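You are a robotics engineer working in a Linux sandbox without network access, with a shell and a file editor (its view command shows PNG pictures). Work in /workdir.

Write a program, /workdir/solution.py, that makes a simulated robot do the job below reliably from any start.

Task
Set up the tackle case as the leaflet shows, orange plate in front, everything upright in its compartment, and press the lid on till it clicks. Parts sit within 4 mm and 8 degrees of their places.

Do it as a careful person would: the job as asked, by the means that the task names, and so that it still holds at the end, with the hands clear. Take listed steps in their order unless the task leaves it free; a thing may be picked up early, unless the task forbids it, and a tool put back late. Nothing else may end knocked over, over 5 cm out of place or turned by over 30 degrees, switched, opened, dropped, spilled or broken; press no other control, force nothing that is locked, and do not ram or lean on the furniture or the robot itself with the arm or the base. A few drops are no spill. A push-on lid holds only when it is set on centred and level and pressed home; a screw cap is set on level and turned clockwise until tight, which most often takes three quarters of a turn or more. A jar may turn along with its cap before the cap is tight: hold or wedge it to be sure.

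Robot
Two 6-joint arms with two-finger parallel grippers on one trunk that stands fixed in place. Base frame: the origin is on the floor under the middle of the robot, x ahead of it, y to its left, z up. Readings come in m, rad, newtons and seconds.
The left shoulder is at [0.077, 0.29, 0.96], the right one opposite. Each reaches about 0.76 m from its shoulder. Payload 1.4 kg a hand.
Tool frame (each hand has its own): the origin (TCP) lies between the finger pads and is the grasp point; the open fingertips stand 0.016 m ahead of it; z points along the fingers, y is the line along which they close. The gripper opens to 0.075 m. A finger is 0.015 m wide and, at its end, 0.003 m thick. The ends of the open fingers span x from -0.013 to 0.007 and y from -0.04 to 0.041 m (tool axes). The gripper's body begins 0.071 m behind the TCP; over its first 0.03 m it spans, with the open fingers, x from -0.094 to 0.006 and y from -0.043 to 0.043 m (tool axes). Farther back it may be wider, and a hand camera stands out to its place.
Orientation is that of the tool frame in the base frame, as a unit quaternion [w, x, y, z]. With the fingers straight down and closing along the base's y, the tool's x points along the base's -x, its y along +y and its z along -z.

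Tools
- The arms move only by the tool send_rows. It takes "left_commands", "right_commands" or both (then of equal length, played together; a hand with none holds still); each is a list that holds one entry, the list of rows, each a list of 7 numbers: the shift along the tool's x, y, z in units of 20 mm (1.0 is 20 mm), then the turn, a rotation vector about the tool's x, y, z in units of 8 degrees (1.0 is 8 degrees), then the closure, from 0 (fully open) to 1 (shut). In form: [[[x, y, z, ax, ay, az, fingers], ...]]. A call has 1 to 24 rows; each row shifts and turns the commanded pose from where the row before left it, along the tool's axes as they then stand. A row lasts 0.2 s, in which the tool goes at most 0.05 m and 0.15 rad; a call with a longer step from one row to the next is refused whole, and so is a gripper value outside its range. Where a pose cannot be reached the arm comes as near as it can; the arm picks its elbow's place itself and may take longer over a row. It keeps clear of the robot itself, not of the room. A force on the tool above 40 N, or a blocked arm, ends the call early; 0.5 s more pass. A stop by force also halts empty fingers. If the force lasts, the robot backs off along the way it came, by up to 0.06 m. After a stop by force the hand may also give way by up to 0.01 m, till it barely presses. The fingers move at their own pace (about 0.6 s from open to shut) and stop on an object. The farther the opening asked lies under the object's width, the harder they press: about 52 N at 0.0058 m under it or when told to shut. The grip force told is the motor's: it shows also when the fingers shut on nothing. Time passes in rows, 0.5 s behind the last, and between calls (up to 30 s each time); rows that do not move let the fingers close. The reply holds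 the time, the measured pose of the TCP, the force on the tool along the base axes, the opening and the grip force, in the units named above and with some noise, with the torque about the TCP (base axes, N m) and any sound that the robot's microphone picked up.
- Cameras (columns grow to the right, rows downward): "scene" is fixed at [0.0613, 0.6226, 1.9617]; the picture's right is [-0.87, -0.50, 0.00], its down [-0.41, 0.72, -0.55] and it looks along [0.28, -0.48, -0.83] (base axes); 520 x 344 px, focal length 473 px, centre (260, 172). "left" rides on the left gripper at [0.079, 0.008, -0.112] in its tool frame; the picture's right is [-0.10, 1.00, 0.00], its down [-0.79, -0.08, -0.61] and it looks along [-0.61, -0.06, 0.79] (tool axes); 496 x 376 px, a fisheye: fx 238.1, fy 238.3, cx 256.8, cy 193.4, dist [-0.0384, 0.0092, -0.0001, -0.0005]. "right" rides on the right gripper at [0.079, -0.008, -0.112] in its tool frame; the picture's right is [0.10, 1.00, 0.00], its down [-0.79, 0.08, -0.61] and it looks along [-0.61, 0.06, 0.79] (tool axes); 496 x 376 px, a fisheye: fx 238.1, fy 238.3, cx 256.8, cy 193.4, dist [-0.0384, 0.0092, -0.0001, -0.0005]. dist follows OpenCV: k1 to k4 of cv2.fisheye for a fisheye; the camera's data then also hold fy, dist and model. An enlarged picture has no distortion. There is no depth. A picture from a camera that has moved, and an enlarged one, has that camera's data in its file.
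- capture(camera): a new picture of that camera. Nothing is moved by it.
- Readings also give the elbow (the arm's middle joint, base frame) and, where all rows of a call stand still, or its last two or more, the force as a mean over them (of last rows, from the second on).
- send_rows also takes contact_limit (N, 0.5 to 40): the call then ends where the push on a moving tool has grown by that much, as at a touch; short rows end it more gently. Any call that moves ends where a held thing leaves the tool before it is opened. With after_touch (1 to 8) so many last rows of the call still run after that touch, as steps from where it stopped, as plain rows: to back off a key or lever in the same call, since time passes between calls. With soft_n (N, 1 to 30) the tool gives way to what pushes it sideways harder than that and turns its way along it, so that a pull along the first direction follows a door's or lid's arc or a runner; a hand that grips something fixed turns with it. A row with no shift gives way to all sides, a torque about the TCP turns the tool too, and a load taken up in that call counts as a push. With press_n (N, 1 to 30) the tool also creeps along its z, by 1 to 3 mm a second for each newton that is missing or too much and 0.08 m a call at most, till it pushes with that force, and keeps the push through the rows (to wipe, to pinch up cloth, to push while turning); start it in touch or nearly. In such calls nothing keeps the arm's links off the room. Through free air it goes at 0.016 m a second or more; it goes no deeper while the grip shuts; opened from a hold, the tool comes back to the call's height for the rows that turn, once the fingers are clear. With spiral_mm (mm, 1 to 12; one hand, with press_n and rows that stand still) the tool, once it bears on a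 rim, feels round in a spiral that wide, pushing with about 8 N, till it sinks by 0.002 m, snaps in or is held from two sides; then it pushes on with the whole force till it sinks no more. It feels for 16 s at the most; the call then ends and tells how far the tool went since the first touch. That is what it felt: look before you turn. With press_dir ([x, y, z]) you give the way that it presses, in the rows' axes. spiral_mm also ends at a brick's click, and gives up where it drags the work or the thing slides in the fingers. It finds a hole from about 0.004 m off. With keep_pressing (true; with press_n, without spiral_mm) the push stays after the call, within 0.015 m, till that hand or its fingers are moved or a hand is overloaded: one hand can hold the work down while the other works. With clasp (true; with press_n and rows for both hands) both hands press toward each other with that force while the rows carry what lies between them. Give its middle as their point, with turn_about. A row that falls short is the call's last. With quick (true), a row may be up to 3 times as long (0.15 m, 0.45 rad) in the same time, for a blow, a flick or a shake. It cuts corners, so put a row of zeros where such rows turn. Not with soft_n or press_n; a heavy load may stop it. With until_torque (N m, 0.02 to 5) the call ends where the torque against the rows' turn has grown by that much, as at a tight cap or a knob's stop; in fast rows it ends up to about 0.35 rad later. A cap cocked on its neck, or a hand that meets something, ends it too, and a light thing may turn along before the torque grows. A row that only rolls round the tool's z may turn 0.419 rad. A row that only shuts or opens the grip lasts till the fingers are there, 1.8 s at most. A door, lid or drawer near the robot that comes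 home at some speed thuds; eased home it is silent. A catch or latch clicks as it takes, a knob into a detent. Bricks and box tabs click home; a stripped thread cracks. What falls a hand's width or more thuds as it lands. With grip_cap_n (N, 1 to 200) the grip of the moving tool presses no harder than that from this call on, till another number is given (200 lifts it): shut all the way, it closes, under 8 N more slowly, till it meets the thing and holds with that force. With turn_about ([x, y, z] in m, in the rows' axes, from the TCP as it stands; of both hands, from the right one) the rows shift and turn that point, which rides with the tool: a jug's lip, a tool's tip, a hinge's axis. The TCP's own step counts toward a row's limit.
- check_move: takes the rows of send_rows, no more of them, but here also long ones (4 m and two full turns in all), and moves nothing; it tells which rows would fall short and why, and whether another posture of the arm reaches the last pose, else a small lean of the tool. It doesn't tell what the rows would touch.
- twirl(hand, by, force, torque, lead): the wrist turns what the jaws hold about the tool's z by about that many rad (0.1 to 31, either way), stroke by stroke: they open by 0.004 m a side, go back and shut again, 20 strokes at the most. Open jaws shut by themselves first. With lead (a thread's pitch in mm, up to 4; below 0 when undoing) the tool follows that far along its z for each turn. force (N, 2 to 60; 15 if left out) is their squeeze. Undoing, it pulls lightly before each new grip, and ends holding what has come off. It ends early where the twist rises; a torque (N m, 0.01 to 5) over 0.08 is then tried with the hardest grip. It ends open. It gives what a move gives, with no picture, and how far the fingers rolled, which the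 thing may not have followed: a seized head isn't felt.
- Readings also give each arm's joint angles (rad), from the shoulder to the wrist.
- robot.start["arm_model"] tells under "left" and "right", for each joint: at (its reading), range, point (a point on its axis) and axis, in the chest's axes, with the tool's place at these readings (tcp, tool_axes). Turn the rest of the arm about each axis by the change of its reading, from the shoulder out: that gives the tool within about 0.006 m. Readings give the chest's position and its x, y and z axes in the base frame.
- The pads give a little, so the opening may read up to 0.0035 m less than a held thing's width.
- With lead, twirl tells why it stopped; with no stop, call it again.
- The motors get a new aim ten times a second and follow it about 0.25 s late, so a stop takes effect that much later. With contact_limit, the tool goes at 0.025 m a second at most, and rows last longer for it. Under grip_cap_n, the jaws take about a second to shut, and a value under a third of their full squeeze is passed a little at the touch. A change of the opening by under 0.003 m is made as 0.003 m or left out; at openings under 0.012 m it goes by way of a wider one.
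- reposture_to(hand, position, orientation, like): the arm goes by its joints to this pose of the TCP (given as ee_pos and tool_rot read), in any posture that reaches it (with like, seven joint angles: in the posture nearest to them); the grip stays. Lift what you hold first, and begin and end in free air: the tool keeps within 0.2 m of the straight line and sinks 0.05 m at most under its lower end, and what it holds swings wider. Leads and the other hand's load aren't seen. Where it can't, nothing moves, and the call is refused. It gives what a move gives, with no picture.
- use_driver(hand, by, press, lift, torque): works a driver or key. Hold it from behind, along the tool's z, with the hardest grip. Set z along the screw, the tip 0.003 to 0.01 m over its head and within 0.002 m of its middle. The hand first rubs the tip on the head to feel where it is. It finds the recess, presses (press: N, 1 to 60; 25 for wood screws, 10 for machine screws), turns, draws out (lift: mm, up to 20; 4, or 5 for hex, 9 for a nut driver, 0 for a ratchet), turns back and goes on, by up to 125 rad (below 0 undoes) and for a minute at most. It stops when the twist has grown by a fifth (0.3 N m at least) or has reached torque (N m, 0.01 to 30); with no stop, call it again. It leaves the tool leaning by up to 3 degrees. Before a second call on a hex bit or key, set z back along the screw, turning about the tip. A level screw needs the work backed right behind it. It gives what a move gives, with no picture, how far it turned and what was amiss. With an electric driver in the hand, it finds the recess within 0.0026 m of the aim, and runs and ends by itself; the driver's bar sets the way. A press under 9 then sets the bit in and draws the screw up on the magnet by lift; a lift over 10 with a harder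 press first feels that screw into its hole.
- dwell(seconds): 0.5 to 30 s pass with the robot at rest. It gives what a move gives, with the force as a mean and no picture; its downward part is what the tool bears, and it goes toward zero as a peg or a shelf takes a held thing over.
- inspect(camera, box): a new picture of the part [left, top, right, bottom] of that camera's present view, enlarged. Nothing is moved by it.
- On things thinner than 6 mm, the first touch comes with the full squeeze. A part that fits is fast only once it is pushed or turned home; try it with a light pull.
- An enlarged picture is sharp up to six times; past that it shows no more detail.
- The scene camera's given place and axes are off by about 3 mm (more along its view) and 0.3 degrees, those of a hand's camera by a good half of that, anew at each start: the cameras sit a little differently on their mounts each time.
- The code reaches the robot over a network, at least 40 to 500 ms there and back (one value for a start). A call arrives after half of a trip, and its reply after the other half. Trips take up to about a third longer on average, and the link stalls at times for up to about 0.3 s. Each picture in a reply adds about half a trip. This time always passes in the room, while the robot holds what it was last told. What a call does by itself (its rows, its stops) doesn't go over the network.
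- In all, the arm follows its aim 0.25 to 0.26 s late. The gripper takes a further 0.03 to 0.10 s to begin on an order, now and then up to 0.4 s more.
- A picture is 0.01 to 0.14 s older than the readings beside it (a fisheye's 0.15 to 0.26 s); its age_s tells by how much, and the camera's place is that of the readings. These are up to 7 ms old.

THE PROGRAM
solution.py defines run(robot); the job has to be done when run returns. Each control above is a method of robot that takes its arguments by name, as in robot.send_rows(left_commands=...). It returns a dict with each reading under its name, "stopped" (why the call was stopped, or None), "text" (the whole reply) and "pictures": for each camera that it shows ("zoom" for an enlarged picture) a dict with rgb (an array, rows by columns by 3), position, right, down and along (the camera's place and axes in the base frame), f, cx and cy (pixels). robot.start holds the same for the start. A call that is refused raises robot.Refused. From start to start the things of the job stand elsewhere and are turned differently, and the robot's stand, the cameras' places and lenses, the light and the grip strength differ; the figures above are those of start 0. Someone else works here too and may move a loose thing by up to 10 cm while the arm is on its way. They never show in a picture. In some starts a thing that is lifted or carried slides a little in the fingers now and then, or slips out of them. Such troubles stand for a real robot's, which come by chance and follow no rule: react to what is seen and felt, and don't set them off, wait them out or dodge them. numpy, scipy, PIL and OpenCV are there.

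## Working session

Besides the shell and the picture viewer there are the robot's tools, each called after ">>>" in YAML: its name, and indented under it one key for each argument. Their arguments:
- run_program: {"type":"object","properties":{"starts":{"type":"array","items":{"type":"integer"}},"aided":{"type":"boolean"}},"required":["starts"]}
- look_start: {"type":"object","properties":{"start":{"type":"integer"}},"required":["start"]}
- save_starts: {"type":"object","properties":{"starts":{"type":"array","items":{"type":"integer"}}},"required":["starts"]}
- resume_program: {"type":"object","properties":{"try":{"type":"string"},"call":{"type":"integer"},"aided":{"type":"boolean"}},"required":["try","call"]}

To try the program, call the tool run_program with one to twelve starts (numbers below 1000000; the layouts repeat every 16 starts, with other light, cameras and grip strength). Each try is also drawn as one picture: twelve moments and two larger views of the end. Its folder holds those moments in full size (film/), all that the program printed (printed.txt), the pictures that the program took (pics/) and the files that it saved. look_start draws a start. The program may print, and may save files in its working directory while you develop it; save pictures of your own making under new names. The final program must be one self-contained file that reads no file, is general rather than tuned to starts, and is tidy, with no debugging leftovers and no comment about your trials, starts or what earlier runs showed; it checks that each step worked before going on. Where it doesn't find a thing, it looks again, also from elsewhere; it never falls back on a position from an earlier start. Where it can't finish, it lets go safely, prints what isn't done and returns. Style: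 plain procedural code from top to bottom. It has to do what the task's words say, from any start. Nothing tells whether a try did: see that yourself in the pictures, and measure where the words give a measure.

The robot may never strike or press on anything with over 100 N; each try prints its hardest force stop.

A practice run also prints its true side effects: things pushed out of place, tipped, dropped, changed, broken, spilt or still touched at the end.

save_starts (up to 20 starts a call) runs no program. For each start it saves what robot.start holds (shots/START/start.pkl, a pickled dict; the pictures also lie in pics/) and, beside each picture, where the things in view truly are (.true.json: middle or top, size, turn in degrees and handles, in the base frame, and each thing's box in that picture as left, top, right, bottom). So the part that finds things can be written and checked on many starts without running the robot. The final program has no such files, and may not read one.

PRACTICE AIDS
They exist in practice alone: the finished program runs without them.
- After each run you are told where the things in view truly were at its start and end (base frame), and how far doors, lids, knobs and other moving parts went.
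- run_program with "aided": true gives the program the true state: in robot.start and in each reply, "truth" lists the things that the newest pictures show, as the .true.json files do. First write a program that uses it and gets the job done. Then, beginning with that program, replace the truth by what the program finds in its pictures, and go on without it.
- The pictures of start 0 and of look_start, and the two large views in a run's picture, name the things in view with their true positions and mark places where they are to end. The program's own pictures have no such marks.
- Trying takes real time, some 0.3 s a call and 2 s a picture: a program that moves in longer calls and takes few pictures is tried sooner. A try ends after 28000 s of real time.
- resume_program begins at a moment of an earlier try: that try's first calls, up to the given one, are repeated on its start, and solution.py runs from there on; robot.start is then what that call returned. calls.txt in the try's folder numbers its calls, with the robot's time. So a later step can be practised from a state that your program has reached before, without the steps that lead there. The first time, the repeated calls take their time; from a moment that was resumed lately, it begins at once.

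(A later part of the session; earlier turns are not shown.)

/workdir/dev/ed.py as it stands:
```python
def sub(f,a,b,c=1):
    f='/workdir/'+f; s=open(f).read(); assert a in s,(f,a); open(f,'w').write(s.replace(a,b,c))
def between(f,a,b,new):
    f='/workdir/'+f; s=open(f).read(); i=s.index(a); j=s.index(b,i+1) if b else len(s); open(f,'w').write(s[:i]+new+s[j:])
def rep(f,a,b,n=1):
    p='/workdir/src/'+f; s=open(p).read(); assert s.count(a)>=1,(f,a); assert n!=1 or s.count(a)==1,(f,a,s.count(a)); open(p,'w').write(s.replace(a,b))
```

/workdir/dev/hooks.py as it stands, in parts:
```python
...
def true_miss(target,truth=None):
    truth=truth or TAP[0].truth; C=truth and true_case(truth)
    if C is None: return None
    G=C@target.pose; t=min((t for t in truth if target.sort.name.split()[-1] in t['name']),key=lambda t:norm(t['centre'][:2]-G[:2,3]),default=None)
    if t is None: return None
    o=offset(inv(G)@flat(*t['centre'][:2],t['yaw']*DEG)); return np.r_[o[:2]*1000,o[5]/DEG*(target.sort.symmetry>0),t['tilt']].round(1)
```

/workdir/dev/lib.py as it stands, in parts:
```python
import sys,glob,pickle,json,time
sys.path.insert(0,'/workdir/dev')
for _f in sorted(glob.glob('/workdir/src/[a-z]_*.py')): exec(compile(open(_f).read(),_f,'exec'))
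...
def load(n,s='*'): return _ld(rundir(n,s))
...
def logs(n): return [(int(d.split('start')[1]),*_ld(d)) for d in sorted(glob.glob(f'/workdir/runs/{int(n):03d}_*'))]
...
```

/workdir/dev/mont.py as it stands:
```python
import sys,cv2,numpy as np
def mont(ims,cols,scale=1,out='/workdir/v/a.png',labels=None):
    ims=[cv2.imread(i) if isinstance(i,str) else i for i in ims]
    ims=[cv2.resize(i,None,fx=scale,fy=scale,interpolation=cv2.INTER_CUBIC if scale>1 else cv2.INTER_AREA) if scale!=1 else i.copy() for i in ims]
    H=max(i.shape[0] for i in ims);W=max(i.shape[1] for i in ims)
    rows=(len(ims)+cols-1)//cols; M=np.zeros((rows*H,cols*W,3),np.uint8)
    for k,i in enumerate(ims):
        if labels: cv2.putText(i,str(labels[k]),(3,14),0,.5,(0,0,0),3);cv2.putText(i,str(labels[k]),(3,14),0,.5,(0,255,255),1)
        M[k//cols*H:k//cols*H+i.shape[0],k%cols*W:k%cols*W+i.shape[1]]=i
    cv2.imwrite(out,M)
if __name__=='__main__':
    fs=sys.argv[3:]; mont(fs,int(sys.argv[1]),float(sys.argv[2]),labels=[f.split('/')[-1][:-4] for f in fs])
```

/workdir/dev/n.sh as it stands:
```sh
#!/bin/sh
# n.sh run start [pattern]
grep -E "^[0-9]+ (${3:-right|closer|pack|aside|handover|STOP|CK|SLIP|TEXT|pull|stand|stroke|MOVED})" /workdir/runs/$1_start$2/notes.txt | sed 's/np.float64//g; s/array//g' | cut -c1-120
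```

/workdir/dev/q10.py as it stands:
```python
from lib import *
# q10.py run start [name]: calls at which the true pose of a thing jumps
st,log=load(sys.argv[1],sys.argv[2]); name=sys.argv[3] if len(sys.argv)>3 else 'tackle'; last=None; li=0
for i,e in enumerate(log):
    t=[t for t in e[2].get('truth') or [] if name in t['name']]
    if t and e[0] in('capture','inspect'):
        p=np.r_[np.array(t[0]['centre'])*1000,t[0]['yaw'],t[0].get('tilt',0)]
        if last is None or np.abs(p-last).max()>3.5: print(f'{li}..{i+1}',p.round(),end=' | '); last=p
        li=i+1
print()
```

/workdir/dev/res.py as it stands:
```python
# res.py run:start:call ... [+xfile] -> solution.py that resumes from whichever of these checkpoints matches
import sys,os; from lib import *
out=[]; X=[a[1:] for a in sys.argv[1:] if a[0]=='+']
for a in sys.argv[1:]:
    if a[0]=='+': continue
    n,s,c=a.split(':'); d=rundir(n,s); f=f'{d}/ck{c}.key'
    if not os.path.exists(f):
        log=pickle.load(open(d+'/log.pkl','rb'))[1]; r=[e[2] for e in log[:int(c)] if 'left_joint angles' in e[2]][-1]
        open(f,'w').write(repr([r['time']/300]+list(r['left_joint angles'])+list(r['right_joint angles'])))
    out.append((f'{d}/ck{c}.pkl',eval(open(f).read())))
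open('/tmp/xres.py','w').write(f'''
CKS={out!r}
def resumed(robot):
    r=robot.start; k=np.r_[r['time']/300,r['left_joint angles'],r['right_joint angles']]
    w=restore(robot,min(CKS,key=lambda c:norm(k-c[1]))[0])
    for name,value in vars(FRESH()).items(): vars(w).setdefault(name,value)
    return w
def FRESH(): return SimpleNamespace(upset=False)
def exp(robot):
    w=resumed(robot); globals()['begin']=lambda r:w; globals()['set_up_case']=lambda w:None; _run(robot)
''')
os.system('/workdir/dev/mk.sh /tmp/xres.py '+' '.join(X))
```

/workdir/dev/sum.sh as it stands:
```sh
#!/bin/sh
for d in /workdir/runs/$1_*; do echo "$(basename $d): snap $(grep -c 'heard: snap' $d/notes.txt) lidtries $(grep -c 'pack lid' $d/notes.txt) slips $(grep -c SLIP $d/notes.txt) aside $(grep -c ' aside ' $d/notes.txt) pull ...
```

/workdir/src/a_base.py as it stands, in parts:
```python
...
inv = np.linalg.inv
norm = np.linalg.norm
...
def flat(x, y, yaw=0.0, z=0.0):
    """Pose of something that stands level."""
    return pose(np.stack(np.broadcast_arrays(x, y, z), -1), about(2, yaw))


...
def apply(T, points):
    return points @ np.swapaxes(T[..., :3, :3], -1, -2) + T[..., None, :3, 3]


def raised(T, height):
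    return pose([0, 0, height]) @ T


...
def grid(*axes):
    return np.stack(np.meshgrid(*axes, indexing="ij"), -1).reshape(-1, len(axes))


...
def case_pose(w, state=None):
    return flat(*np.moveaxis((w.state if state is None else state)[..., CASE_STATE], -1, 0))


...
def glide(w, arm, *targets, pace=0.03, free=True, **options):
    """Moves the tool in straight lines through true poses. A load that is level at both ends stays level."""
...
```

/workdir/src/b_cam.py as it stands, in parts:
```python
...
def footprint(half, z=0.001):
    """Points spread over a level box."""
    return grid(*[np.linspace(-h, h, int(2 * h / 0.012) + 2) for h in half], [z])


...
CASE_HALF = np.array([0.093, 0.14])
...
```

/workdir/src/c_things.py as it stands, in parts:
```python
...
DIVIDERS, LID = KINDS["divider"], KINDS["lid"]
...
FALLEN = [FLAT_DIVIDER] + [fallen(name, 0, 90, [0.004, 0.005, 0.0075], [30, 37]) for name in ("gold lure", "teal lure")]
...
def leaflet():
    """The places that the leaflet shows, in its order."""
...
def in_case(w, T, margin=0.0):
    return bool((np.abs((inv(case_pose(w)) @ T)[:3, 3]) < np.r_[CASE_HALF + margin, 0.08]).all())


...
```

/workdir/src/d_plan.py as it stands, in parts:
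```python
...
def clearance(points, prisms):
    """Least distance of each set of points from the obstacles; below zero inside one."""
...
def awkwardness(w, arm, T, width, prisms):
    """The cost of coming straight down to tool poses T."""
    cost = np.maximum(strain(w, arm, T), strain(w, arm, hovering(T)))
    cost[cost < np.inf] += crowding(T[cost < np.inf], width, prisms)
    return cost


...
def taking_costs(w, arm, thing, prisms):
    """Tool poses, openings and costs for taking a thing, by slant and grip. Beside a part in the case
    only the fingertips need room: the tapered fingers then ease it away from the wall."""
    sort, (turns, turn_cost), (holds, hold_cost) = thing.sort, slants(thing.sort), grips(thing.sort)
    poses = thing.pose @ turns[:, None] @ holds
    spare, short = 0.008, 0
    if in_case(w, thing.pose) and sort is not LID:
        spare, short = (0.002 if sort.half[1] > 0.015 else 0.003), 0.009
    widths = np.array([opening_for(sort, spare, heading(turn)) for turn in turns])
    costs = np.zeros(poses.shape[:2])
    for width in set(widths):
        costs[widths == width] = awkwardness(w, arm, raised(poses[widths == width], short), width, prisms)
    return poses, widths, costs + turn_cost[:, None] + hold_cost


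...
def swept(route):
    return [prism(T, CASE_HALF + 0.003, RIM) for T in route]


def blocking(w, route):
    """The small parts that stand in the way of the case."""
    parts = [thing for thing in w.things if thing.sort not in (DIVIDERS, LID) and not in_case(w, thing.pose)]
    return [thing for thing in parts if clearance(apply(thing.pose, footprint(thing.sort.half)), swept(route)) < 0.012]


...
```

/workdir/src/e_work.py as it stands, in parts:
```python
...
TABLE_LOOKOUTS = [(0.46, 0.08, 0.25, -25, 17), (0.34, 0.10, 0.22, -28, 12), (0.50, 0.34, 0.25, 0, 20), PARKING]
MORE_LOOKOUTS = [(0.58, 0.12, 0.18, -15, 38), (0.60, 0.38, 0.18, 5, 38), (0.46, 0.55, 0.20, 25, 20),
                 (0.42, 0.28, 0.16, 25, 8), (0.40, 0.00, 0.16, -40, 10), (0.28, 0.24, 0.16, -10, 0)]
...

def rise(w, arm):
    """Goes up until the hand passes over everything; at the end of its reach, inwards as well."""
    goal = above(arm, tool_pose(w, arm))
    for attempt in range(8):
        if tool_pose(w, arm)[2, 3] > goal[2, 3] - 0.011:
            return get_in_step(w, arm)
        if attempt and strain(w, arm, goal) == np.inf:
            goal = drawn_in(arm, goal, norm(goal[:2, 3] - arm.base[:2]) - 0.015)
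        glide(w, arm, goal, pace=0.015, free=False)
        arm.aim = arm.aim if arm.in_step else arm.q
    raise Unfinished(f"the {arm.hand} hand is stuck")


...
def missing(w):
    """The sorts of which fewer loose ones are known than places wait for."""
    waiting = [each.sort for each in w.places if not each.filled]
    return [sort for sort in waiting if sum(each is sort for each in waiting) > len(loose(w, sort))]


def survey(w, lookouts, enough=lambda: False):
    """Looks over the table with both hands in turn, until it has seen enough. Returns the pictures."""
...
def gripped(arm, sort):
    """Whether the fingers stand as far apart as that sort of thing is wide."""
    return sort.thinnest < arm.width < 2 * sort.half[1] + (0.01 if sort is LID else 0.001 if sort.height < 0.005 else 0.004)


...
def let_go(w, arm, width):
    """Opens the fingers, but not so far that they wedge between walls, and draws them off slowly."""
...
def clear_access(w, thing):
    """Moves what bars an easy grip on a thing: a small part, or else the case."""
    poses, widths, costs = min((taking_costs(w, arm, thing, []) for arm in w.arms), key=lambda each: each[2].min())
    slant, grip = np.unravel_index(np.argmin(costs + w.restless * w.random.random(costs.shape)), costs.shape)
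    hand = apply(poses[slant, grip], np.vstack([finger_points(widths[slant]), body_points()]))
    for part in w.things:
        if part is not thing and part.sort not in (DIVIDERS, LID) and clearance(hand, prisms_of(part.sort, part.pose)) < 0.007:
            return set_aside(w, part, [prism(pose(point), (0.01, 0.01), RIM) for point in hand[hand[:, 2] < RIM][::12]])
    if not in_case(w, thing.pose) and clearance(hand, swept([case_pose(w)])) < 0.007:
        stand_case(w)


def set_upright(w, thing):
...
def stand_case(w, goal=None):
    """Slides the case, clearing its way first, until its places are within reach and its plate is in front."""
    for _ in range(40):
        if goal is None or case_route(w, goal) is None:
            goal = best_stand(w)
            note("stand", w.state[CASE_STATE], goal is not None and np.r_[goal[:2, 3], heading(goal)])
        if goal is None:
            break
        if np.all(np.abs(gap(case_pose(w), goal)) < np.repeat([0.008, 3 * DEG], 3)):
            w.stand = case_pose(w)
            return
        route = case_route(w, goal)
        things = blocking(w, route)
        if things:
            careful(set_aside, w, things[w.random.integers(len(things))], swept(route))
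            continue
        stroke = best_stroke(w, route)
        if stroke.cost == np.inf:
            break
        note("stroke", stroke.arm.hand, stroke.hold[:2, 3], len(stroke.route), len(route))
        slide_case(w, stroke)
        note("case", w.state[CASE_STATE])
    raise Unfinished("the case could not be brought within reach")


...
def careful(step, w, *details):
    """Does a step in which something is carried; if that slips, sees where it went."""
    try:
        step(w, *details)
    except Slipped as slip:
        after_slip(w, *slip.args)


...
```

>>> run_program:
  starts: [136,137,138,139,140,141,142,143,144,145]
  aided: true

```text
start 136: the program ran to its end; ended at 1440 s after 885 calls; force stops 1, the hardest at 40 N; side effects: none; picture: runs/056_start136/film.png
truly, at the start (base frame, m): tackle case middle [0.574, 0.047, 0.761], turned -86.0 degrees; divider middle [0.423, -0.224, 0.766], turned -90.0 degrees; divider middle [0.423, -0.26, 0.766], turned -90.0 degrees; divider middle [0.422, -0.296, 0.766], turned -90.0 degrees; divider middle [0.422, -0.332, 0.766], turned -90.0 degrees; divider middle [0.422, -0.368, 0.766], turned -90.0 degrees; divider middle [0.422, -0.404, 0.766], turned -90.0 degrees; gold jigging lure middle [0.726, 0.476, 0.748], turned 139.0 degrees; teal jigging lure middle [0.387, 0.245, 0.748], turned 72.0 degrees; green bait pot middle [0.42, 0.076, 0.752], turned 112.0 degrees; blue line spool middle [0.699, 0.288, 0.749], turned 148.0 degrees; blue line spool middle [0.422, -0.069, 0.749], turned 157.0 degrees; black bait pot middle [0.503, 0.402, 0.752], turned -4.0 degrees; red bobber middle [0.445, -0.162, 0.757], turned -60.0 degrees; yellow bobber middle [0.427, 0.367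, 0.757], turned -153.0 degrees; pink depth weight middle [0.716, 0.153, 0.755], turned 18.0 degrees
truly, at the end (base frame, m): tackle case middle [0.43, 0.036, 0.761], turned -90.0 degrees; divider middle [0.371, 0.105, 0.762], turned -90.0 degrees; divider middle [0.492, 0.036, 0.762], turned -90.0 degrees; divider middle [0.37, 0.036, 0.762], turned -90.0 degrees; divider middle [0.432, 0.104, 0.762], turned -90.0 degrees; divider middle [0.37, -0.032, 0.762], turned -90.0 degrees; divider middle [0.432, -0.032, 0.762], turned -90.0 degrees; gold jigging lure middle [0.492, 0.105, 0.752], turned -90.0 degrees; teal jigging lure middle [0.493, -0.034, 0.752], turned -91.0 degrees; green bait pot middle [0.43, 0.14, 0.756], turned 157.0 degrees; blue line spool middle [0.432, 0.004, 0.753], turned -154.0 degrees; blue line spool middle [0.432, 0.068, 0.753], turned 135.0 degrees; black bait pot middle [0.432, -0.067, 0.756], turned -4.0 degrees; red bobber middle [0.37, 0.139, 0.761], turned -75.0 degrees; yellow bobber middle [0.372, 0.071, 0.761], turned -152.0 degrees; pink depth weight middle [0.37, 0.002, 0.759], turned -72.0 degrees

start 137: the program ran to its end; ended at 1489 s after 857 calls; force stops 0; side effects: none; picture: runs/056_start137/film.png
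truly, at the start (base frame, m): tackle case middle [0.563, -0.063, 0.761], turned 98.0 degrees; divider middle [0.428, -0.272, 0.766], turned -94.0 degrees; divider middle [0.425, -0.308, 0.766], turned -94.0 degrees; divider middle [0.422, -0.344, 0.766], turned -94.0 degrees; divider middle [0.42, -0.38, 0.766], turned -94.0 degrees; divider middle [0.417, -0.416, 0.766], turned -94.0 degrees; divider middle [0.414, -0.452, 0.766], turned -94.0 degrees; gold jigging lure middle [0.729, 0.24, 0.748], turned -27.0 degrees; teal jigging lure middle [0.612, 0.133, 0.748], turned 178.0 degrees; green bait pot middle [0.581, 0.321, 0.752], turned 98.0 degrees; blue line spool middle [0.444, 0.367, 0.749], turned 95.0 degrees; blue line spool middle [0.387, -0.121, 0.749], turned 88.0 degrees; black bait pot middle [0.595, 0.201, 0.752], turned 66.0 degrees; red bobber middle [0.384, -0.008, 0.757], turned 1.0 degrees; yellow bobber middle [0.503, 0.212, 0.757], turned 87.0 degrees; pink depth weight middle [0.453, 0.144, 0.755], turned 19.0 degrees
truly, at the end (base frame, m): tackle case middle [0.436, 0.021, 0.761], turned -92.0 degrees; divider middle [0.499, 0.018, 0.762], turned -92.0 degrees; divider middle [0.44, 0.089, 0.762], turned -92.0 degrees; divider middle [0.435, -0.048, 0.762], turned -92.0 degrees; divider middle [0.374, -0.045, 0.762], turned -92.0 degrees; divider middle [0.377, 0.023, 0.762], turned -92.0 degrees; divider middle [0.38, 0.091, 0.762], turned -92.0 degrees; gold jigging lure middle [0.503, 0.086, 0.752], turned -97.0 degrees; teal jigging lure middle [0.497, -0.053, 0.752], turned -92.0 degrees; green bait pot middle [0.441, 0.124, 0.756], turned 96.0 degrees; blue line spool middle [0.44, 0.053, 0.753], turned 77.0 degrees; blue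 line spool middle [0.437, -0.01, 0.753], turned 58.0 degrees; black bait pot middle [0.432, -0.082, 0.756], turned 78.0 degrees; red bobber middle [0.382, 0.126, 0.761], turned 43.0 degrees; yellow bobber middle [0.378, 0.058, 0.761], turned 100.0 degrees; pink depth weight middle [0.375, -0.011, 0.759], turned 31.0 degrees

start 138: the program ran to its end; ended at 1516 s after 855 calls; force stops 0; side effects: none; picture: runs/056_start138/film.png
truly, at the start (base frame, m): tackle case middle [0.573, -0.01, 0.761], turned -83.0 degrees; divider middle [0.38, -0.18, 0.766], turned -86.0 degrees; divider middle [0.382, -0.216, 0.766], turned -86.0 degrees; divider middle [0.384, -0.252, 0.766], turned -86.0 degrees; divider middle [0.387, -0.288, 0.766], turned -86.0 degrees; divider middle [0.389, -0.324, 0.766], turned -86.0 degrees; divider middle [0.392, -0.36, 0.766], turned -86.0 degrees; gold jigging lure middle [0.454, 0.419, 0.748], turned -89.0 degrees; teal jigging lure middle [0.647, 0.286, 0.748], turned -85.0 degrees; green bait pot middle [0.391, 0.175, 0.752], turned 57.0 degrees; blue line spool middle [0.513, 0.348, 0.749], turned -23.0 degrees; blue line spool middle [0.412, -0.014, 0.749], turned 86.0 degrees; black bait pot middle [0.39, 0.078, 0.752], turned -172.0 degrees; red bobber middle [0.511, 0.189, 0.757], turned 62.0 degrees; yellow bobber middle [0.459, 0.245, 0.757], turned -88.0 degrees; pink depth weight middle [0.595, 0.26, 0.755], turned 11.0 degrees
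truly, at the end (base frame, m): tackle case middle [0.429, 0.057, 0.761], turned -91.0 degrees; divider middle [0.491, 0.055, 0.762], turned -91.0 degrees; divider middle [0.432, 0.125, 0.762], turned -91.0 degrees; divider middle [0.369, -0.011, 0.762], turned -91.0 degrees; divider middle [0.43, -0.012, 0.762], turned -91.0 degrees; divider middle [0.371, 0.126, 0.762], turned -91.0 degrees; divider middle [0.37, 0.058, 0.762], turned -91.0 degrees; gold jigging lure middle [0.492, 0.124, 0.752], turned -91.0 degrees; teal jigging lure middle [0.49, -0.015, 0.752], turned -91.0 degrees; green bait pot middle [0.433, 0.16, 0.756], turned 70.0 degrees; blue line spool middle [0.431, 0.089, 0.753], turned -40.0 degrees; blue line spool middle [0.43, 0.025, 0.753], turned 51.0 degrees; black bait pot middle [0.429, -0.047, 0.756], turned -145.0 degrees; red bobber middle [0.371, 0.161, 0.761], turned 60.0 degrees; yellow bobber middle [0.37, 0.093, 0.761], turned -89.0 degrees; pink depth weight middle [0.37, 0.024, 0.759], turned 10.0 degrees

start 139: the program ran to its end; ended at 765 s after 479 calls; force stops 0; side effects: none; picture: runs/056_start139/film.png
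truly, at the start (base frame, m): tackle case middle [0.545, -0.062, 0.761], turned -88.0 degrees; divider middle [0.341, -0.348, 0.766], turned -77.0 degrees; divider middle [0.349, -0.383, 0.766], turned -77.0 degrees; divider middle [0.358, -0.418, 0.766], turned -77.0 degrees; divider middle [0.366, -0.453, 0.766], turned -77.0 degrees; divider middle [0.375, -0.488, 0.766], turned -77.0 degrees; divider middle [0.383, -0.523, 0.766], turned -77.0 degrees; gold jigging lure middle [0.336, -0.022, 0.748], turned -79.0 degrees; teal jigging lure middle [0.354, 0.104, 0.748], turned -1.0 degrees; green bait pot middle [0.486, -0.274, 0.752], turned 0.0 degrees; blue line spool middle [0.384, 0.232, 0.749], turned -10.0 degrees; blue line spool middle [0.316, -0.175, 0.749], turned 78.0 degrees; black bait pot middle [0.615, 0.146, 0.752], turned 119.0 degrees; red bobber middle [0.413, -0.25, 0.757], turned -20.0 degrees; yellow bobber middle [0.414, 0.353, 0.757], turned -155.0 degrees; pink depth weight middle [0.394, -0.139, 0.755], turned -16.0 degrees
truly, at the end (base frame, m): tackle case middle [0.422, 0.297, 0.785], turned -91.0 degrees; divider middle [0.362, 0.23, 0.777], turned -91.0 degrees; divider middle [0.363, 0.298, 0.78], turned -91.0 degrees; divider middle [0.423, 0.229, 0.784], turned -91.0 degrees; divider middle [0.424, 0.366, 0.788], turned -91.0 degrees; divider middle [0.484, 0.296, 0.792], turned -91.0 degrees; divider middle [0.364, 0.367, 0.782], turned -91.0 degrees; gold jigging lure middle [0.486, 0.365, 0.784], turned -91.0 degrees; teal jigging lure middle [0.435, 0.455, 0.748], turned -12.0 degrees; green bait pot middle [0.486, -0.274, 0.752], turned 0.0 degrees; blue line spool middle [0.398, 0.278, 0.75], turned -13.0 degrees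; blue line spool middle [0.356, -0.631, 0.749], turned 79.0 degrees; black bait pot middle [0.615, 0.146, 0.752], turned 119.0 degrees; red bobber middle [0.413, -0.25, 0.757], turned -20.0 degrees; yellow bobber middle [0.423, 0.352, 0.753], turned -99.0 degrees; pink depth weight middle [0.354, -0.243, 0.755], turned -31.0 degrees
Stopped: the left hand is stuck. Not in place: teal lure, green pot, spool, spool, black pot, red bobber, yellow bobber, pink weight, purple weight, lid

start 140: the program ran to its end; ended at 1635 s after 962 calls; force stops 0; side effects: none; picture: runs/056_start140/film.png
truly, at the start (base frame, m): tackle case middle [0.538, -0.07, 0.761], turned -88.0 degrees; divider middle [0.349, -0.264, 0.766], turned -94.0 degrees; divider middle [0.346, -0.3, 0.766], turned -94.0 degrees; divider middle [0.344, -0.336, 0.766], turned -94.0 degrees; divider middle [0.342, -0.372, 0.766], turned -94.0 degrees; divider middle [0.339, -0.408, 0.766], turned -94.0 degrees; divider middle [0.337, -0.444, 0.766], turned -94.0 degrees; gold jigging lure middle [0.399, -0.125, 0.748], turned 70.0 degrees; teal jigging lure middle [0.34, -0.016, 0.748], turned -179.0 degrees; green bait pot middle [0.693, -0.106, 0.752], turned 177.0 degrees; blue line spool middle [0.432, 0.363, 0.749], turned 81.0 degrees; blue line spool middle [0.318, -0.08, 0.749], turned -119.0 degrees; black bait pot middle [0.595, 0.151, 0.752], turned 22.0 degrees; red bobber middle [0.392, 0.296, 0.757], turned 88.0 degrees; yellow bobber middle [0.438, 0.29, 0.757], turned 96.0 degrees; pink depth weight middle [0.437, 0.193, 0.755], turned -38.0 degrees
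truly, at the end (base frame, m): tackle case middle [0.433, -0.041, 0.761], turned -99.0 degrees; divider middle [0.374, -0.032, 0.762], turned -99.0 degrees; divider middle [0.364, -0.1, 0.762], turned -99.0 degrees; divider middle [0.386, 0.036, 0.762], turned -100.0 degrees; divider middle [0.424, -0.109, 0.762], turned -100.0 degrees; divider middle [0.446, 0.027, 0.762], turned -100.0 degrees; divider middle [0.495, -0.051, 0.762], turned -99.0 degrees; gold jigging lure middle [0.506, 0.015, 0.752], turned -101.0 degrees; teal jigging lure middle [0.484, -0.12, 0.752], turned -99.0 degrees; green bait pot middle [0.451, 0.062, 0.756], turned 153.0 degrees; blue line spool middle [0.44, -0.01, 0.753], turned 27.0 degrees; blue line spool middle [0.431, -0.074, 0.753], turned -84.0 degrees; black bait pot middle [0.417, -0.144, 0.756], turned 13.0 degrees; red bobber middle [0.391, 0.07, 0.761], turned 65.0 degrees; yellow bobber middle [0.38, 0.002, 0.761], turned 87.0 degrees; pink depth weight middle [0.368, -0.065, 0.759], turned -31.0 degrees

start 141: the program ran to its end; ended at 1522 s after 940 calls; force stops 0; side effects: none; picture: runs/056_start141/film.png
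truly, at the start (base frame, m): tackle case middle [0.596, -0.195, 0.761], turned 85.0 degrees; divider middle [0.42, -0.348, 0.766], turned -93.0 degrees; divider middle [0.418, -0.384, 0.766], turned -93.0 degrees; divider middle [0.415, -0.42, 0.766], turned -93.0 degrees; divider middle [0.413, -0.456, 0.766], turned -93.0 degrees; divider middle [0.411, -0.492, 0.766], turned -93.0 degrees; divider middle [0.409, -0.528, 0.766], turned -93.0 degrees; gold jigging lure middle [0.438, 0.152, 0.748], turned 131.0 degrees; teal jigging lure middle [0.404, 0.059, 0.748], turned -156.0 degrees; green bait pot middle [0.44, -0.162, 0.752], turned -62.0 degrees; blue line spool middle [0.624, 0.066, 0.749], turned -9.0 degrees; blue line spool middle [0.365, -0.67, 0.749], turned -163.0 degrees; black bait pot middle [0.521, 0.191, 0.752], turned -5.0 degrees; red bobber middle [0.42, -0.031, 0.757], turned 126.0 degrees; yellow bobber middle [0.71, 0.124, 0.757], turned -49.0 degrees; pink depth weight middle [0.59, 0.216, 0.755], turned -12.0 degrees
truly, at the end (base frame, m): tackle case middle [0.427, -0.014, 0.761], turned -89.0 degrees; divider middle [0.365, 0.053, 0.762], turned -89.0 degrees; divider middle [0.367, -0.016, 0.762], turned -89.0 degrees; divider middle [0.369, -0.084, 0.762], turned -89.0 degrees; divider middle [0.429, -0.083, 0.762], turned -89.0 degrees; divider middle [0.489, -0.013, 0.762], turned -89.0 degrees; divider middle [0.427, 0.054, 0.762], turned -89.0 degrees; gold jigging lure middle [0.488, 0.053, 0.752], turned -89.0 degrees; teal jigging lure middle [0.49, -0.084, 0.752], turned -88.0 degrees; green bait pot middle [0.425, 0.089, 0.756], turned 86.0 degrees; blue line spool middle [0.427, 0.017, 0.753], turned 7.0 degrees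; blue line spool middle [0.429, -0.046, 0.753], turned -116.0 degrees; black bait pot middle [0.429, -0.118, 0.756], turned 11.0 degrees; red bobber middle [0.365, 0.087, 0.761], turned 158.0 degrees; yellow bobber middle [0.367, 0.018, 0.761], turned -32.0 degrees; pink depth weight middle [0.368, -0.05, 0.759], turned -11.0 degrees

start 142: the program ran to its end; ended at 1409 s after 926 calls; force stops 0; side effects: none; picture: runs/056_start142/film.png
truly, at the start (base frame, m): tackle case middle [0.533, -0.067, 0.761], turned -89.0 degrees; divider middle [0.38, -0.279, 0.766], turned -99.0 degrees; divider middle [0.375, -0.314, 0.766], turned -99.0 degrees; divider middle [0.369, -0.35, 0.766], turned -99.0 degrees; divider middle [0.364, -0.385, 0.766], turned -99.0 degrees; divider middle [0.358, -0.421, 0.766], turned -99.0 degrees; divider middle [0.353, -0.457, 0.766], turned -99.0 degrees; gold jigging lure middle [0.414, 0.162, 0.748], turned -153.0 degrees; teal jigging lure middle [0.51, 0.124, 0.748], turned -134.0 degrees; green bait pot middle [0.353, 0.091, 0.752], turned 10.0 degrees; blue line spool middle [0.613, 0.254, 0.749], turned 69.0 degrees; blue line spool middle [0.375, -0.165, 0.749], turned 82.0 degrees; black bait pot middle [0.711, 0.137, 0.752], turned 111.0 degrees; red bobber middle [0.36, -0.069, 0.757], turned 112.0 degrees; yellow bobber middle [0.47, 0.281, 0.757], turned -154.0 degrees; pink depth weight middle [0.507, 0.392, 0.755], turned -164.0 degrees
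truly, at the end (base frame, m): tackle case middle [0.436, 0.045, 0.761], turned -91.0 degrees; divider middle [0.436, -0.024, 0.762], turned -91.0 degrees; divider middle [0.375, -0.023, 0.762], turned -91.0 degrees; divider middle [0.377, 0.046, 0.762], turned -91.0 degrees; divider middle [0.378, 0.114, 0.762], turned -91.0 degrees; divider middle [0.439, 0.113, 0.762], turned -91.0 degrees; divider middle [0.498, 0.044, 0.762], turned -91.0 degrees; gold jigging lure middle [0.499, 0.112, 0.752], turned -91.0 degrees; teal jigging lure middle [0.498, -0.026, 0.752], turned -91.0 degrees; green bait pot middle [0.44, 0.147, 0.756], turned 55.0 degrees; blue line spool middle [0.437, 0.077, 0.753], turned 73.0 degrees; blue line spool middle [0.438, 0.013, 0.753], turned 66.0 degrees; black bait pot middle [0.435, -0.058, 0.756], turned -1.0 degrees; red bobber middle [0.378, 0.149, 0.761], turned 127.0 degrees; yellow bobber middle [0.378, 0.079, 0.761], turned -155.0 degrees; pink depth weight middle [0.376, 0.012, 0.759], turned 180.0 degrees

start 143: the program ran to its end; ended at 1334 s after 843 calls; force stops 1, the hardest at 40 N; side effects: none; picture: runs/056_start143/film.png
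truly, at the start (base frame, m): tackle case middle [0.558, -0.118, 0.761], turned -85.0 degrees; divider middle [0.367, -0.313, 0.766], turned -97.0 degrees; divider middle [0.362, -0.348, 0.766], turned -97.0 degrees; divider middle [0.358, -0.384, 0.766], turned -97.0 degrees; divider middle [0.353, -0.42, 0.766], turned -97.0 degrees; divider middle [0.348, -0.456, 0.766], turned -97.0 degrees; divider middle [0.344, -0.491, 0.766], turned -97.0 degrees; gold jigging lure middle [0.659, 0.107, 0.748], turned 151.0 degrees; teal jigging lure middle [0.63, 0.18, 0.748], turned 155.0 degrees; green bait pot middle [0.401, 0.015, 0.752], turned -95.0 degrees; blue line spool middle [0.425, 0.246, 0.749], turned -105.0 degrees; blue line spool middle [0.387, -0.175, 0.749], turned 11.0 degrees; black bait pot middle [0.567, 0.322, 0.752], turned 74.0 degrees; red bobber middle [0.342, -0.236, 0.757], turned 3.0 degrees; yellow bobber middle [0.328, 0.235, 0.757], turned 51.0 degrees; pink depth weight middle [0.527, 0.238, 0.755], turned 15.0 degrees
truly, at the end (base frame, m): tackle case middle [0.431, 0.02, 0.761], turned -89.0 degrees; divider middle [0.372, -0.05, 0.762], turned -89.0 degrees; divider middle [0.371, 0.019, 0.762], turned -89.0 degrees; divider middle [0.37, 0.088, 0.762], turned -89.0 degrees; divider middle [0.433, -0.049, 0.762], turned -89.0 degrees; divider middle [0.431, 0.088, 0.762], turned -89.0 degrees; divider middle [0.493, 0.02, 0.762], turned -89.0 degrees; gold jigging lure middle [0.491, 0.09, 0.752], turned -89.0 degrees; teal jigging lure middle [0.495, -0.048, 0.752], turned -90.0 degrees; green bait pot middle [0.431, 0.122, 0.756], turned -64.0 degrees; blue line spool middle [0.431, -0.012, 0.753], turned -104.0 degrees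; blue line spool middle [0.431, 0.05, 0.753], turned -3.0 degrees; black bait pot middle [0.433, -0.084, 0.756], turned 75.0 degrees; red bobber middle [0.369, 0.122, 0.761], turned 78.0 degrees; yellow bobber middle [0.371, 0.052, 0.761], turned -23.0 degrees; pink depth weight middle [0.371, -0.015, 0.759], turned 16.0 degrees

start 144: the program ran to its end; ended at 1181 s after 786 calls; force stops 1, the hardest at 40 N; side effects: none; picture: runs/056_start144/film.png
truly, at the start (base frame, m): tackle case middle [0.569, -0.122, 0.761], turned -84.0 degrees; divider middle [0.369, -0.329, 0.766], turned -89.0 degrees; divider middle [0.37, -0.365, 0.766], turned -89.0 degrees; divider middle [0.37, -0.401, 0.766], turned -89.0 degrees; divider middle [0.371, -0.437, 0.766], turned -89.0 degrees; divider middle [0.371, -0.473, 0.766], turned -89.0 degrees; divider middle [0.372, -0.509, 0.766], turned -89.0 degrees; gold jigging lure middle [0.381, 0.325, 0.748], turned 135.0 degrees; teal jigging lure middle [0.329, -0.002, 0.748], turned -88.0 degrees; green bait pot middle [0.472, 0.097, 0.752], turned 74.0 degrees; blue line spool middle [0.506, 0.224, 0.749], turned 178.0 degrees; blue line spool middle [0.414, -0.159, 0.749], turned -84.0 degrees; black bait pot middle [0.435, 0.166, 0.752], turned -60.0 degrees; red bobber middle [0.326, -0.161, 0.757], turned -110.0 degrees; yellow bobber middle [0.612, 0.193, 0.757], turned 51.0 degrees; pink depth weight middle [0.636, 0.101, 0.755], turned 165.0 degrees
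truly, at the end (base frame, m): tackle case middle [0.45, -0.017, 0.761], turned -90.0 degrees; divider middle [0.39, -0.086, 0.762], turned -90.0 degrees; divider middle [0.391, -0.017, 0.762], turned -90.0 degrees; divider middle [0.391, 0.051, 0.762], turned -90.0 degrees; divider middle [0.452, 0.051, 0.762], turned -90.0 degrees; divider middle [0.513, -0.018, 0.762], turned -90.0 degrees; divider middle [0.451, -0.086, 0.762], turned -90.0 degrees; gold jigging lure middle [0.512, 0.051, 0.752], turned -90.0 degrees; teal jigging lure middle [0.514, -0.086, 0.752], turned -89.0 degrees; green bait pot middle [0.453, 0.085, 0.756], turned 88.0 degrees; blue line spool middle [0.453, 0.014, 0.753], turned 173.0 degrees; blue line spool middle [0.45, -0.048, 0.753], turned -100.0 degrees; black bait pot middle [0.451, -0.12, 0.756], turned -129.0 degrees; red bobber middle [0.393, 0.086, 0.761], turned -110.0 degrees; yellow bobber middle [0.392, 0.017, 0.761], turned 66.0 degrees; pink depth weight middle [0.39, -0.051, 0.759], turned 90.0 degrees

start 145: the program ran to its end; ended at 1275 s after 804 calls; force stops 0; side effects: none; picture: runs/056_start145/film.png
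truly, at the start (base frame, m): tackle case middle [0.56, 0.048, 0.761], turned -99.0 degrees; divider middle [0.351, -0.227, 0.766], turned -81.0 degrees; divider middle [0.357, -0.262, 0.766], turned -81.0 degrees; divider middle [0.362, -0.298, 0.766], turned -81.0 degrees; divider middle [0.368, -0.333, 0.766], turned -81.0 degrees; divider middle [0.374, -0.369, 0.766], turned -81.0 degrees; divider middle [0.38, -0.404, 0.766], turned -81.0 degrees; gold jigging lure middle [0.557, 0.316, 0.748], turned -128.0 degrees; teal jigging lure middle [0.362, 0.104, 0.748], turned 16.0 degrees; green bait pot middle [0.365, -0.073, 0.752], turned 54.0 degrees; blue line spool middle [0.581, 0.429, 0.749], turned -115.0 degrees; blue line spool middle [0.343, 0.032, 0.749], turned -170.0 degrees; black bait pot middle [0.656, 0.272, 0.752], turned -35.0 degrees; red bobber middle [0.387, 0.167, 0.757], turned -113.0 degrees; yellow bobber middle [0.337, 0.284, 0.757], turned -26.0 degrees; pink depth weight middle [0.413, 0.027, 0.755], turned 9.0 degrees
truly, at the end (base frame, m): tackle case middle [0.456, 0.029, 0.761], turned -90.0 degrees; divider middle [0.396, 0.028, 0.762], turned -89.0 degrees; divider middle [0.397, -0.04, 0.762], turned -90.0 degrees; divider middle [0.396, 0.097, 0.762], turned -90.0 degrees; divider middle [0.457, -0.039, 0.762], turned -90.0 degrees; divider middle [0.457, 0.098, 0.762], turned -90.0 degrees; divider middle [0.519, 0.03, 0.762], turned -90.0 degrees; gold jigging lure middle [0.516, 0.098, 0.752], turned -90.0 degrees; teal jigging lure middle [0.518, -0.041, 0.752], turned -90.0 degrees; green bait pot middle [0.455, 0.132, 0.756], turned 24.0 degrees; blue line spool middle [0.456, 0.061, 0.753], turned -130.0 degrees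; blue line spool middle [0.457, -0.002, 0.753], turned -125.0 degrees; black bait pot middle [0.456, -0.074, 0.756], turned -35.0 degrees; red bobber middle [0.395, 0.133, 0.761], turned 7.0 degrees; yellow bobber middle [0.397, 0.062, 0.761], turned -114.0 degrees; pink depth weight middle [0.396, -0.006, 0.759], turned -5.0 degrees
```

```bash
cd /workdir; dev/sum.sh 056
```

```text
056_start136: snap 1 lidtries 2 slips 1 aside 8 pull 0 packs 22 stops 2 moved 0 heard:       1 heard: snap 
056_start137: snap 1 lidtries 2 slips 0 aside 7 pull 0 packs 21 stops 0 moved 0 heard:       1 heard: snap 
056_start138: snap 1 lidtries 4 slips 1 aside 9 pull 0 packs 21 stops 1 moved 0 heard:       1 heard: snap 
056_start139: snap 0 lidtries 0 slips 0 aside 5 pull 0 packs 8 stops 0 moved 0 heard: 
056_start140: snap 1 lidtries 1 slips 1 aside 6 pull 0 packs 20 stops 1 moved 0 heard:       1 heard: snap 
056_start141: snap 1 lidtries 1 slips 0 aside 10 pull 0 packs 21 stops 0 moved 0 heard:       1 heard: snap 
056_start142: snap 1 lidtries 1 slips 0 aside 8 pull 0 packs 22 stops 0 moved 0 heard:       1 heard: snap 
056_start143: snap 1 lidtries 1 slips 0 aside 5 pull 0 packs 20 stops 1 moved 0 heard:       1 heard: snap 
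056_start144: snap 1 lidtries 1 slips 0 aside 3 pull 0 packs 20 stops 1 moved 0 heard:       1 heard: snap 
056_start145: snap 1 lidtries 1 slips 0 aside 5 pull 0 packs 17 stops 0 moved 0 heard:       1 heard: snap 
```

```bash
cd /workdir; dev/n.sh 056 139 . | tail -28; cat dev/q3.py; cd dev; python3 - <<'E'
from lib import *
st,log=load(56,139)
for i in range(len(log)-36,len(log)):
    n,k,r,s=log[i]
    if 'left_ee_pos' not in r: continue
    c=[t for t in r.get('truth',[]) if 'case' in t['name']]
    print(i,n[:5],[x[0] for x in k if 'commands' in x],np.array(r['left_ee_pos']),r['left_gripper_width'],r['left_finger_force'],round(s['arms'][0]['closure'],3),r['left_ft_force'],c and (c[0]['centre'],c[0]['tilt']))
E
```

```text
399 slot [  0.6  -0.1  32.7   1.7 -52.4   1.1]
400 slot [  0.    0.3  32.3   5.1 -52.4   1.9]
401 slot [-0.2  0.5 22.6 -0.6 -8.1 -1.9]
403 depth 0.5622
406 up 0.016 [ -5.3   0.8 -17.7]
409 seated 1 0
409 CK 409
409 pack gold lure ('left', ([0.392, 0.447]), (1.3), 15)
415 measure 0.94 0.86 0.96
418 measure 0.94 0.85 0.96
421 sunk [-0.7  0.  -0.3  1.5  0.3  0.6]
422 width 0.0207
428 measure 0.93 0.63 0.92
428 grip [ 0.9  0.2 -0.5  0.1 -2.   2.3]
434 laid [ 0.1 -0.3  0.5  2.   1.7 -2.8]
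437 up 0.03 [ -3.6  -0.8 -15.3]
441 measure 0.98 0.89 0.98
441 in place gold lure [ 1.3  0.3 -0.4 -0.  -0.  -6.9] [ 1.6 -0.1 -0.6  0. ]
441 CK 441
445 pack teal lure ('left', ([0.426, 0.151]), (4.0), 35)
449 measure 0.98 0.82 0.94
452 measure 0.97 0.79 0.88
455 sunk [ 0.9  0.4 -1.7 -3.2 11.1 -0.2]
456 width 0.0239
468 measure 0.65 0.7 0.82
468 grip [-0.1  1.8 -3.4 -1.   1.2  9.4]
474 laid [ 18.6   6.5  13.8  18.7 -71.7   5.7]
477 up 0.04 [ -5.7   0.8 -13.4]
from lib import *
# q3.py run start i0 i1 : joints, aims and replies
st,log=load(sys.argv[1],sys.argv[2])
for i in range(int(sys.argv[3]),int(sys.argv[4])):
    e=log[i]; h=int('right_commands' in e[1] or e[1].get('hand')=='right' or e[1].get('camera')=='right')
    if e[0] in('capture','inspect'): print(i+1,e[0],'LR'[h]); continue
    w=world_at(st,log[min(i+1,len(log)-1)]); a=w.arms[h]; T=tool_pose(w,a)
    extra=[l for l in e[2]['text'].split('\n') if not l.startswith(('left_','right_','time','chest')) and 'joints allow' not in l and 'stops so far' not in l]
    print(i+1,e[0][:4],'LR'[h],'q',a.q.round(2),'aim-q',((a.aim-a.q)*1000).round().astype(int),'tcp',(T[:3,3]*1000).round().astype(int),'F',np.round(e[2][a.hand+'_ft_force']).astype(int),'w',round(a.width*1000,1),' '.join(extra)[:150])
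443 send_ ['l'] [0.336 0.104 0.959] 0.0307 0.1 0.6 [3.1, -1.8, 0.8] ([0.43, 0.001, 0.761], 0)
445 send_ ['l'] [0.421 0.154 0.812] 0.0307 0.1 0.6 [0.0, -0.8, 2.2] ([0.43, 0.001, 0.761], 0)
446 send_ ['l'] [0.421 0.153 0.812] 0.0377 0.0 0.493 [-1.7, 0.7, -0.6] ([0.43, 0.001, 0.761], 0)
449 send_ ['l'] [0.421 0.154 0.781] 0.0377 0.1 0.493 [-0.4, 0.1, 2.2] ([0.43, 0.001, 0.761], 0)
450 send_ ['l'] [0.421 0.154 0.775] 0.0377 0.0 0.493 [1.0, -0.4, 2.0] ([0.43, 0.001, 0.761], 0)
452 send_ ['l'] [0.422 0.152 0.77 ] 0.0377 0.0 0.493 [0.4, 0.2, 1.7] ([0.43, 0.001, 0.761], 0)
453 send_ ['l'] [0.42  0.153 0.76 ] 0.0377 0.1 0.493 [0.6, -0.5, 1.7] ([0.43, 0.001, 0.761], 0)
454 send_ ['l'] [0.42  0.154 0.756] 0.0375 0.1 0.493 [-3.3, 1.8, 4.2] ([0.43, 0.001, 0.761], 0)
455 send_ ['l'] [0.423 0.152 0.756] 0.0239 15.8 1.0 [-3.6, 0.7, 2.2] ([0.428, 0.002, 0.761], 0)
456 send_ ['l'] [0.404 0.167 0.802] 0.0245 18.9 1.0 [-0.9, -0.1, -6.7] ([0.407, 0.019, 0.787], 7)
457 send_ ['l'] [0.405 0.168 0.802] 0.0246 19.0 1.0 [1.2, -1.4, -5.6] ([0.409, 0.02, 0.786], 7)
458 send_ ['l'] [0.404 0.167 0.802] 0.0246 19.4 1.0 [0.5, 0.6, -6.9] ([0.409, 0.021, 0.786], 8)
459 send_ ['l'] [0.403 0.167 0.802] 0.0246 19.2 1.0 [1.0, 0.8, -6.2] ([0.408, 0.021, 0.785], 8)
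460 send_ ['l'] [0.404 0.166 0.803] 0.0246 19.6 1.0 [4.8, -1.2, -6.4] ([0.41, 0.019, 0.787], 8)
461 send_ ['l'] [0.405 0.166 0.803] 0.0246 19.5 1.0 [2.2, 0.5, -5.6] ([0.411, 0.019, 0.787], 8)
462 send_ ['l'] [0.405 0.166 0.803] 0.0246 19.5 1.0 [0.6, -0.3, -6.8] ([0.41, 0.019, 0.787], 8)
463 send_ ['l'] [0.404 0.167 0.803] 0.0246 19.0 1.0 [-0.1, -0.2, -5.9] ([0.409, 0.019, 0.787], 8)
464 send_ ['l'] [0.391 0.176 0.81 ] 0.0246 19.5 1.0 [0.6, -0.1, -6.1] ([0.395, 0.028, 0.788], 10)
465 send_ ['l'] [0.392 0.176 0.811] 0.0246 18.9 1.0 [0.3, 0.2, -6.4] ([0.395, 0.029, 0.788], 10)
466 send_ ['l'] [0.405 0.441 0.807] 0.0244 16.9 1.0 [-2.8, -2.3, -3.3] ([0.398, 0.295, 0.786], 9)
468 send_ ['l'] [0.422 0.441 0.801] 0.0237 15.7 1.0 [1.8, 0.7, 1.3] ([0.412, 0.296, 0.787], 9)
469 send_ ['l'] [0.432 0.446 0.793] 0.0239 17.3 1.0 [0.4, 0.2, 4.6] ([0.421, 0.3, 0.787], 9)
470 send_ ['l'] [0.432 0.448 0.784] 0.0244 19.0 1.0 [1.6, -0.4, 4.7] ([0.423, 0.3, 0.786], 5)
471 send_ ['l'] [0.433 0.446 0.78 ] 0.0246 20.8 1.0 [2.1, 1.3, 5.5] ([0.422, 0.301, 0.788], 3)
472 send_ ['l'] [0.433 0.446 0.775] 0.0251 22.8 1.0 [-0.4, 0.0, 5.9] ([0.423, 0.302, 0.79], 4)
473 send_ ['l'] [0.433 0.447 0.771] 0.0253 21.7 1.0 [0.5, -0.1, 6.2] ([0.423, 0.304, 0.792], 7)
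474 send_ ['l'] [0.434 0.45  0.773] 0.0403 0.1 0.467 [-0.2, 0.0, 0.9] ([0.425, 0.302, 0.792], 7)
475 send_ ['l'] [0.434 0.451 0.78 ] 0.0405 0.0 0.467 [1.1, 0.5, -0.6] ([0.424, 0.3, 0.789], 3)
476 send_ ['l'] [0.431 0.449 0.788] 0.0405 0.1 0.467 [-0.2, -0.1, -2.5] ([0.422, 0.297, 0.785], 6)
477 send_ ['l'] [0.424 0.446 0.809] 0.0405 0.0 0.467 [0.6, -0.5, -2.3] ([0.422, 0.297, 0.785], 6)
478 send_ ['l'] [0.289 0.417 0.976] 0.0405 0.1 0.467 [-0.2, -0.8, -1.9] ([0.422, 0.297, 0.785], 6)
```

```bash
cd /workdir; dev/n.sh 056 139 "aside|stroke|stand|missing" ; cd dev; python3 q10.py 56 139 teal; cat /workdir/runs/0{42,46,47,49,56}_*/notes.txt | awk '$2=="pack"||$2=="aside"||$2=="right"{n=$3" "$4; sub(/ [\(\[].*/,"",n); if($5=="at")n=n" at "$6} $2=="width"{v=$3*1000; if(!(n in lo)||v<lo[n])lo[n]=v; if(v>hi[n])hi[n]=v; c[n]++; if(v>h2[n]&&v<hi[n])h2[n]=v} END{for(n in c)print n,c[n],lo[n],h2[n],hi[n]}' | sort; python3 -c "
from lib import *
print([(s.name,round(2000*s.half[1],1)) for s in FALLEN])"
```

```text
66 missing [] 17 6 0.287
66 stand [ 0.552 -0.063  0.027] [0.43  0.005 0.14 ]
66 aside purple weight [0.455 0.133] ('left', ([0.48 , 0.237]), (0.0))
94 aside pink weight [ 0.399 -0.141] ('right', ([ 0.36 , -0.243]), (0.0))
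122 aside gold lure [ 0.342 -0.023] ('left', ([0.39 , 0.447]), (0.0))
151 aside spool [ 0.321 -0.176] ('right', ([ 0.36 , -0.633]), (0.0))
179 aside teal lure [0.36  0.103] ('left', ([0.39 , 0.297]), (0.0))
184 stroke right [-0.03  -0.037] 11 11
0..6 [354. 104. 748.  -1.   0.] | 179..183 [426. 144. 748.  -1.   0.] | 192..203 [419. 152. 748.   4.   0.] | 452..468 [404. 446. 797.   0.  11.] | 
black pot 37 37.4 38.1 38.2
black pot at 85, 1 37.7  37.7
divider 157 0 1.6 1.7
gold lure 49 19.5 21 21.1
green pot 48 37.4 38 38.1
green pot at 180, 1 37.7  37.7
green pot at 85, 1 37.9  37.9
lid 39 13.5 19.4 21.1
pink weight 38 23.3 24.6 24.8
pink weight at 116, 1 24.1  24.1
purple weight 37 23.6 24.6 24.8
purple weight at 116, 1 24.1  24.1
red bobber 37 25.2 25.9 26
red bobber at 84, 1 25.2  25.2
spool 80 43.9 45.1 45.2
teal lure 53 0 20.7 23.9
teal lure at 90, 1 15.5  15.5
yellow bobber 35 25.1 25.8 25.9
yellow bobber at 84, 1 25.8  25.8
[('divider at 90, 90', np.float64(57.0)), ('gold lure at 90, 0', np.float64(13.0)), ('teal lure at 90, 0', np.float64(13.0)), ('green pot at 85, 0', np.float64(39.0)), ('green pot at 180, 0', np.float64(39.0)), ('black pot at 85, 0', np.float64(39.0)), ('black pot at 180, 0', np.float64(39.0)), ('red bobber at 84, 0', np.float64(27.0)), ('red bobber at 135, 0', np.float64(27.0)), ('yellow bobber at 84, 0', np.float64(27.0)), ('yellow bobber at 135, 0', np.float64(27.0)), ('pink weight at 116, 0', np.float64(26.0)), ('purple weight at 116, 0', np.float64(26.0))]
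```

```bash
cd /workdir; cat > /tmp/e6.py <<'E'
import sys; sys.path.insert(0,'/workdir/dev')
from ed import *
rep('e_work.py','''    return sort.thinnest < arm.width < 2 * sort.half[1] + (0.01 if sort is LID else 0.001 if sort.height < 0.005 else 0.004)''',
'''    slack = 0.01 if sort is LID else 0.004 if sort.rightings and sort.upright is not DIVIDERS else 0.0006
    return sort.thinnest < arm.width < 2 * sort.half[1] + slack''')
rep('e_work.py','''    rise(w, arm)
    if thing.sort is LID:
''','''    try:
        rise(w, arm)
    except Unfinished:
        glide(w, arm, thing.pose @ plan.hold, pace=0.01, free=False)
        let_go(w, arm, plan.width)
        return False
    if thing.sort is LID:
''')
rep('e_work.py','''        if things:
            careful(set_aside, w, things[w.random.integers(len(things))], swept(route))
''','''        if things:
            unknown = len(missing(w))
            careful(set_aside, w, things[w.random.integers(len(things))], swept(route))
            survey(w, TABLE_LOOKOUTS + MORE_LOOKOUTS, lambda: len(missing(w)) <= unknown)
''')
rep('e_work.py','''    if not in_case(w, thing.pose) and clearance(hand, swept([case_pose(w)])) < 0.007:
        stand_case(w)''','''    if not in_case(w, thing.pose) and clearance(hand, swept([case_pose(w)])) < 0.007:
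        side = (inv(case_pose(w)) @ thing.pose)[:2, 3]
        away = case_pose(w) @ flat(*-0.02 * np.sign(side) * (np.abs(side) > CASE_HALF))
        stand_case(w, away if in_case(w, thing.pose, 0.035) else None)''')
rep('d_plan.py','''    return [thing for thing in parts if clearance(apply(thing.pose, footprint(thing.sort.half)), swept(route)) < 0.012]''',
'''    spots = [apply(thing.pose, footprint(thing.sort.half)) for thing in parts]
    return [thing for thing, points in zip(parts, spots)
            if clearance(points, swept(route)) < min(0.012, clearance(points, swept(route[:1])) - 0.002)]''')
rep('d_plan.py','''    """The small parts that stand in the way of the case."""''','''    """The small parts that the case would come close to on a route."""''')
rep('d_plan.py','''        costs[widths == width] = awkwardness(w, arm, raised(poses[widths == width], short), width, prisms)
''','''        some = raised(poses[widths == width], short)
        between = apply(some, grid([-0.005, 0.006], np.linspace(-width, width, 25) / 2, [0.016]))
        costs[widths == width] = np.where(clearance(between, prisms) > 0, awkwardness(w, arm, some, width, prisms), np.inf)
''')
E
python3 /tmp/e6.py; python3 dev/res.py 56:139:441; cat > dev/fin.py <<'E'
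from lib import *
# fin.py run : worst true miss of the parts at the end
for s,st,log in logs(sys.argv[1]):
    T={}
    for e in log[::-1]:
        tr=e[2].get('truth') or []
        if sum('case' in t['name'] and 'lid' not in t['name'] for t in tr) and len(tr)>=16: break
    else: print(s,'no truth'); continue
    M=[(p.sort.name,true_miss(p,[t for t in tr if 'lid' not in t['name']])) for p in leaflet()[:15]]
    a=max(M,key=lambda m:norm(m[1][:2])); b=max(M[6:8],key=lambda m:abs(m[1][2])); c=max(M,key=lambda m:m[1][3])
    print(s,a[0],round(norm(a[1][:2]),1),'yaw',b[1][2],'tilt',c[1][3])
E
cd dev; python3 fin.py 56;python3 fin.py 47
```

```text
136 green pot 1.9 yaw -0.8 tilt 0.0
137 teal lure 2.5 yaw -4.7 tilt 0.0
138 teal lure 1.6 yaw -0.0 tilt 0.0
139 pink weight 506.8 yaw -0.0 tilt 85.0
140 gold lure 2.2 yaw -1.9 tilt 0.0
141 gold lure 3.0 yaw 0.8 tilt 0.0
142 yellow bobber 1.4 yaw 0.1 tilt 0.0
143 spool 1.7 yaw -0.7 tilt 0.0
144 spool 2.1 yaw 1.3 tilt 0.0
145 black pot 2.1 yaw -0.4 tilt 0.0
100 spool 3.0 yaw 0.4 tilt 0.0
119 green pot 2.1 yaw 0.3 tilt 0.0
130 spool 1.4 yaw 0.1 tilt 180.0
131 green pot 208.0 yaw -0.1 tilt 0.0
132 black pot 2.5 yaw -0.6 tilt 0.0
133 yellow bobber 2.2 yaw -0.1 tilt 0.0
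134 pink weight 423.8 yaw -0.3 tilt 0.0
135 teal lure 2.4 yaw -0.3 tilt 0.0
```

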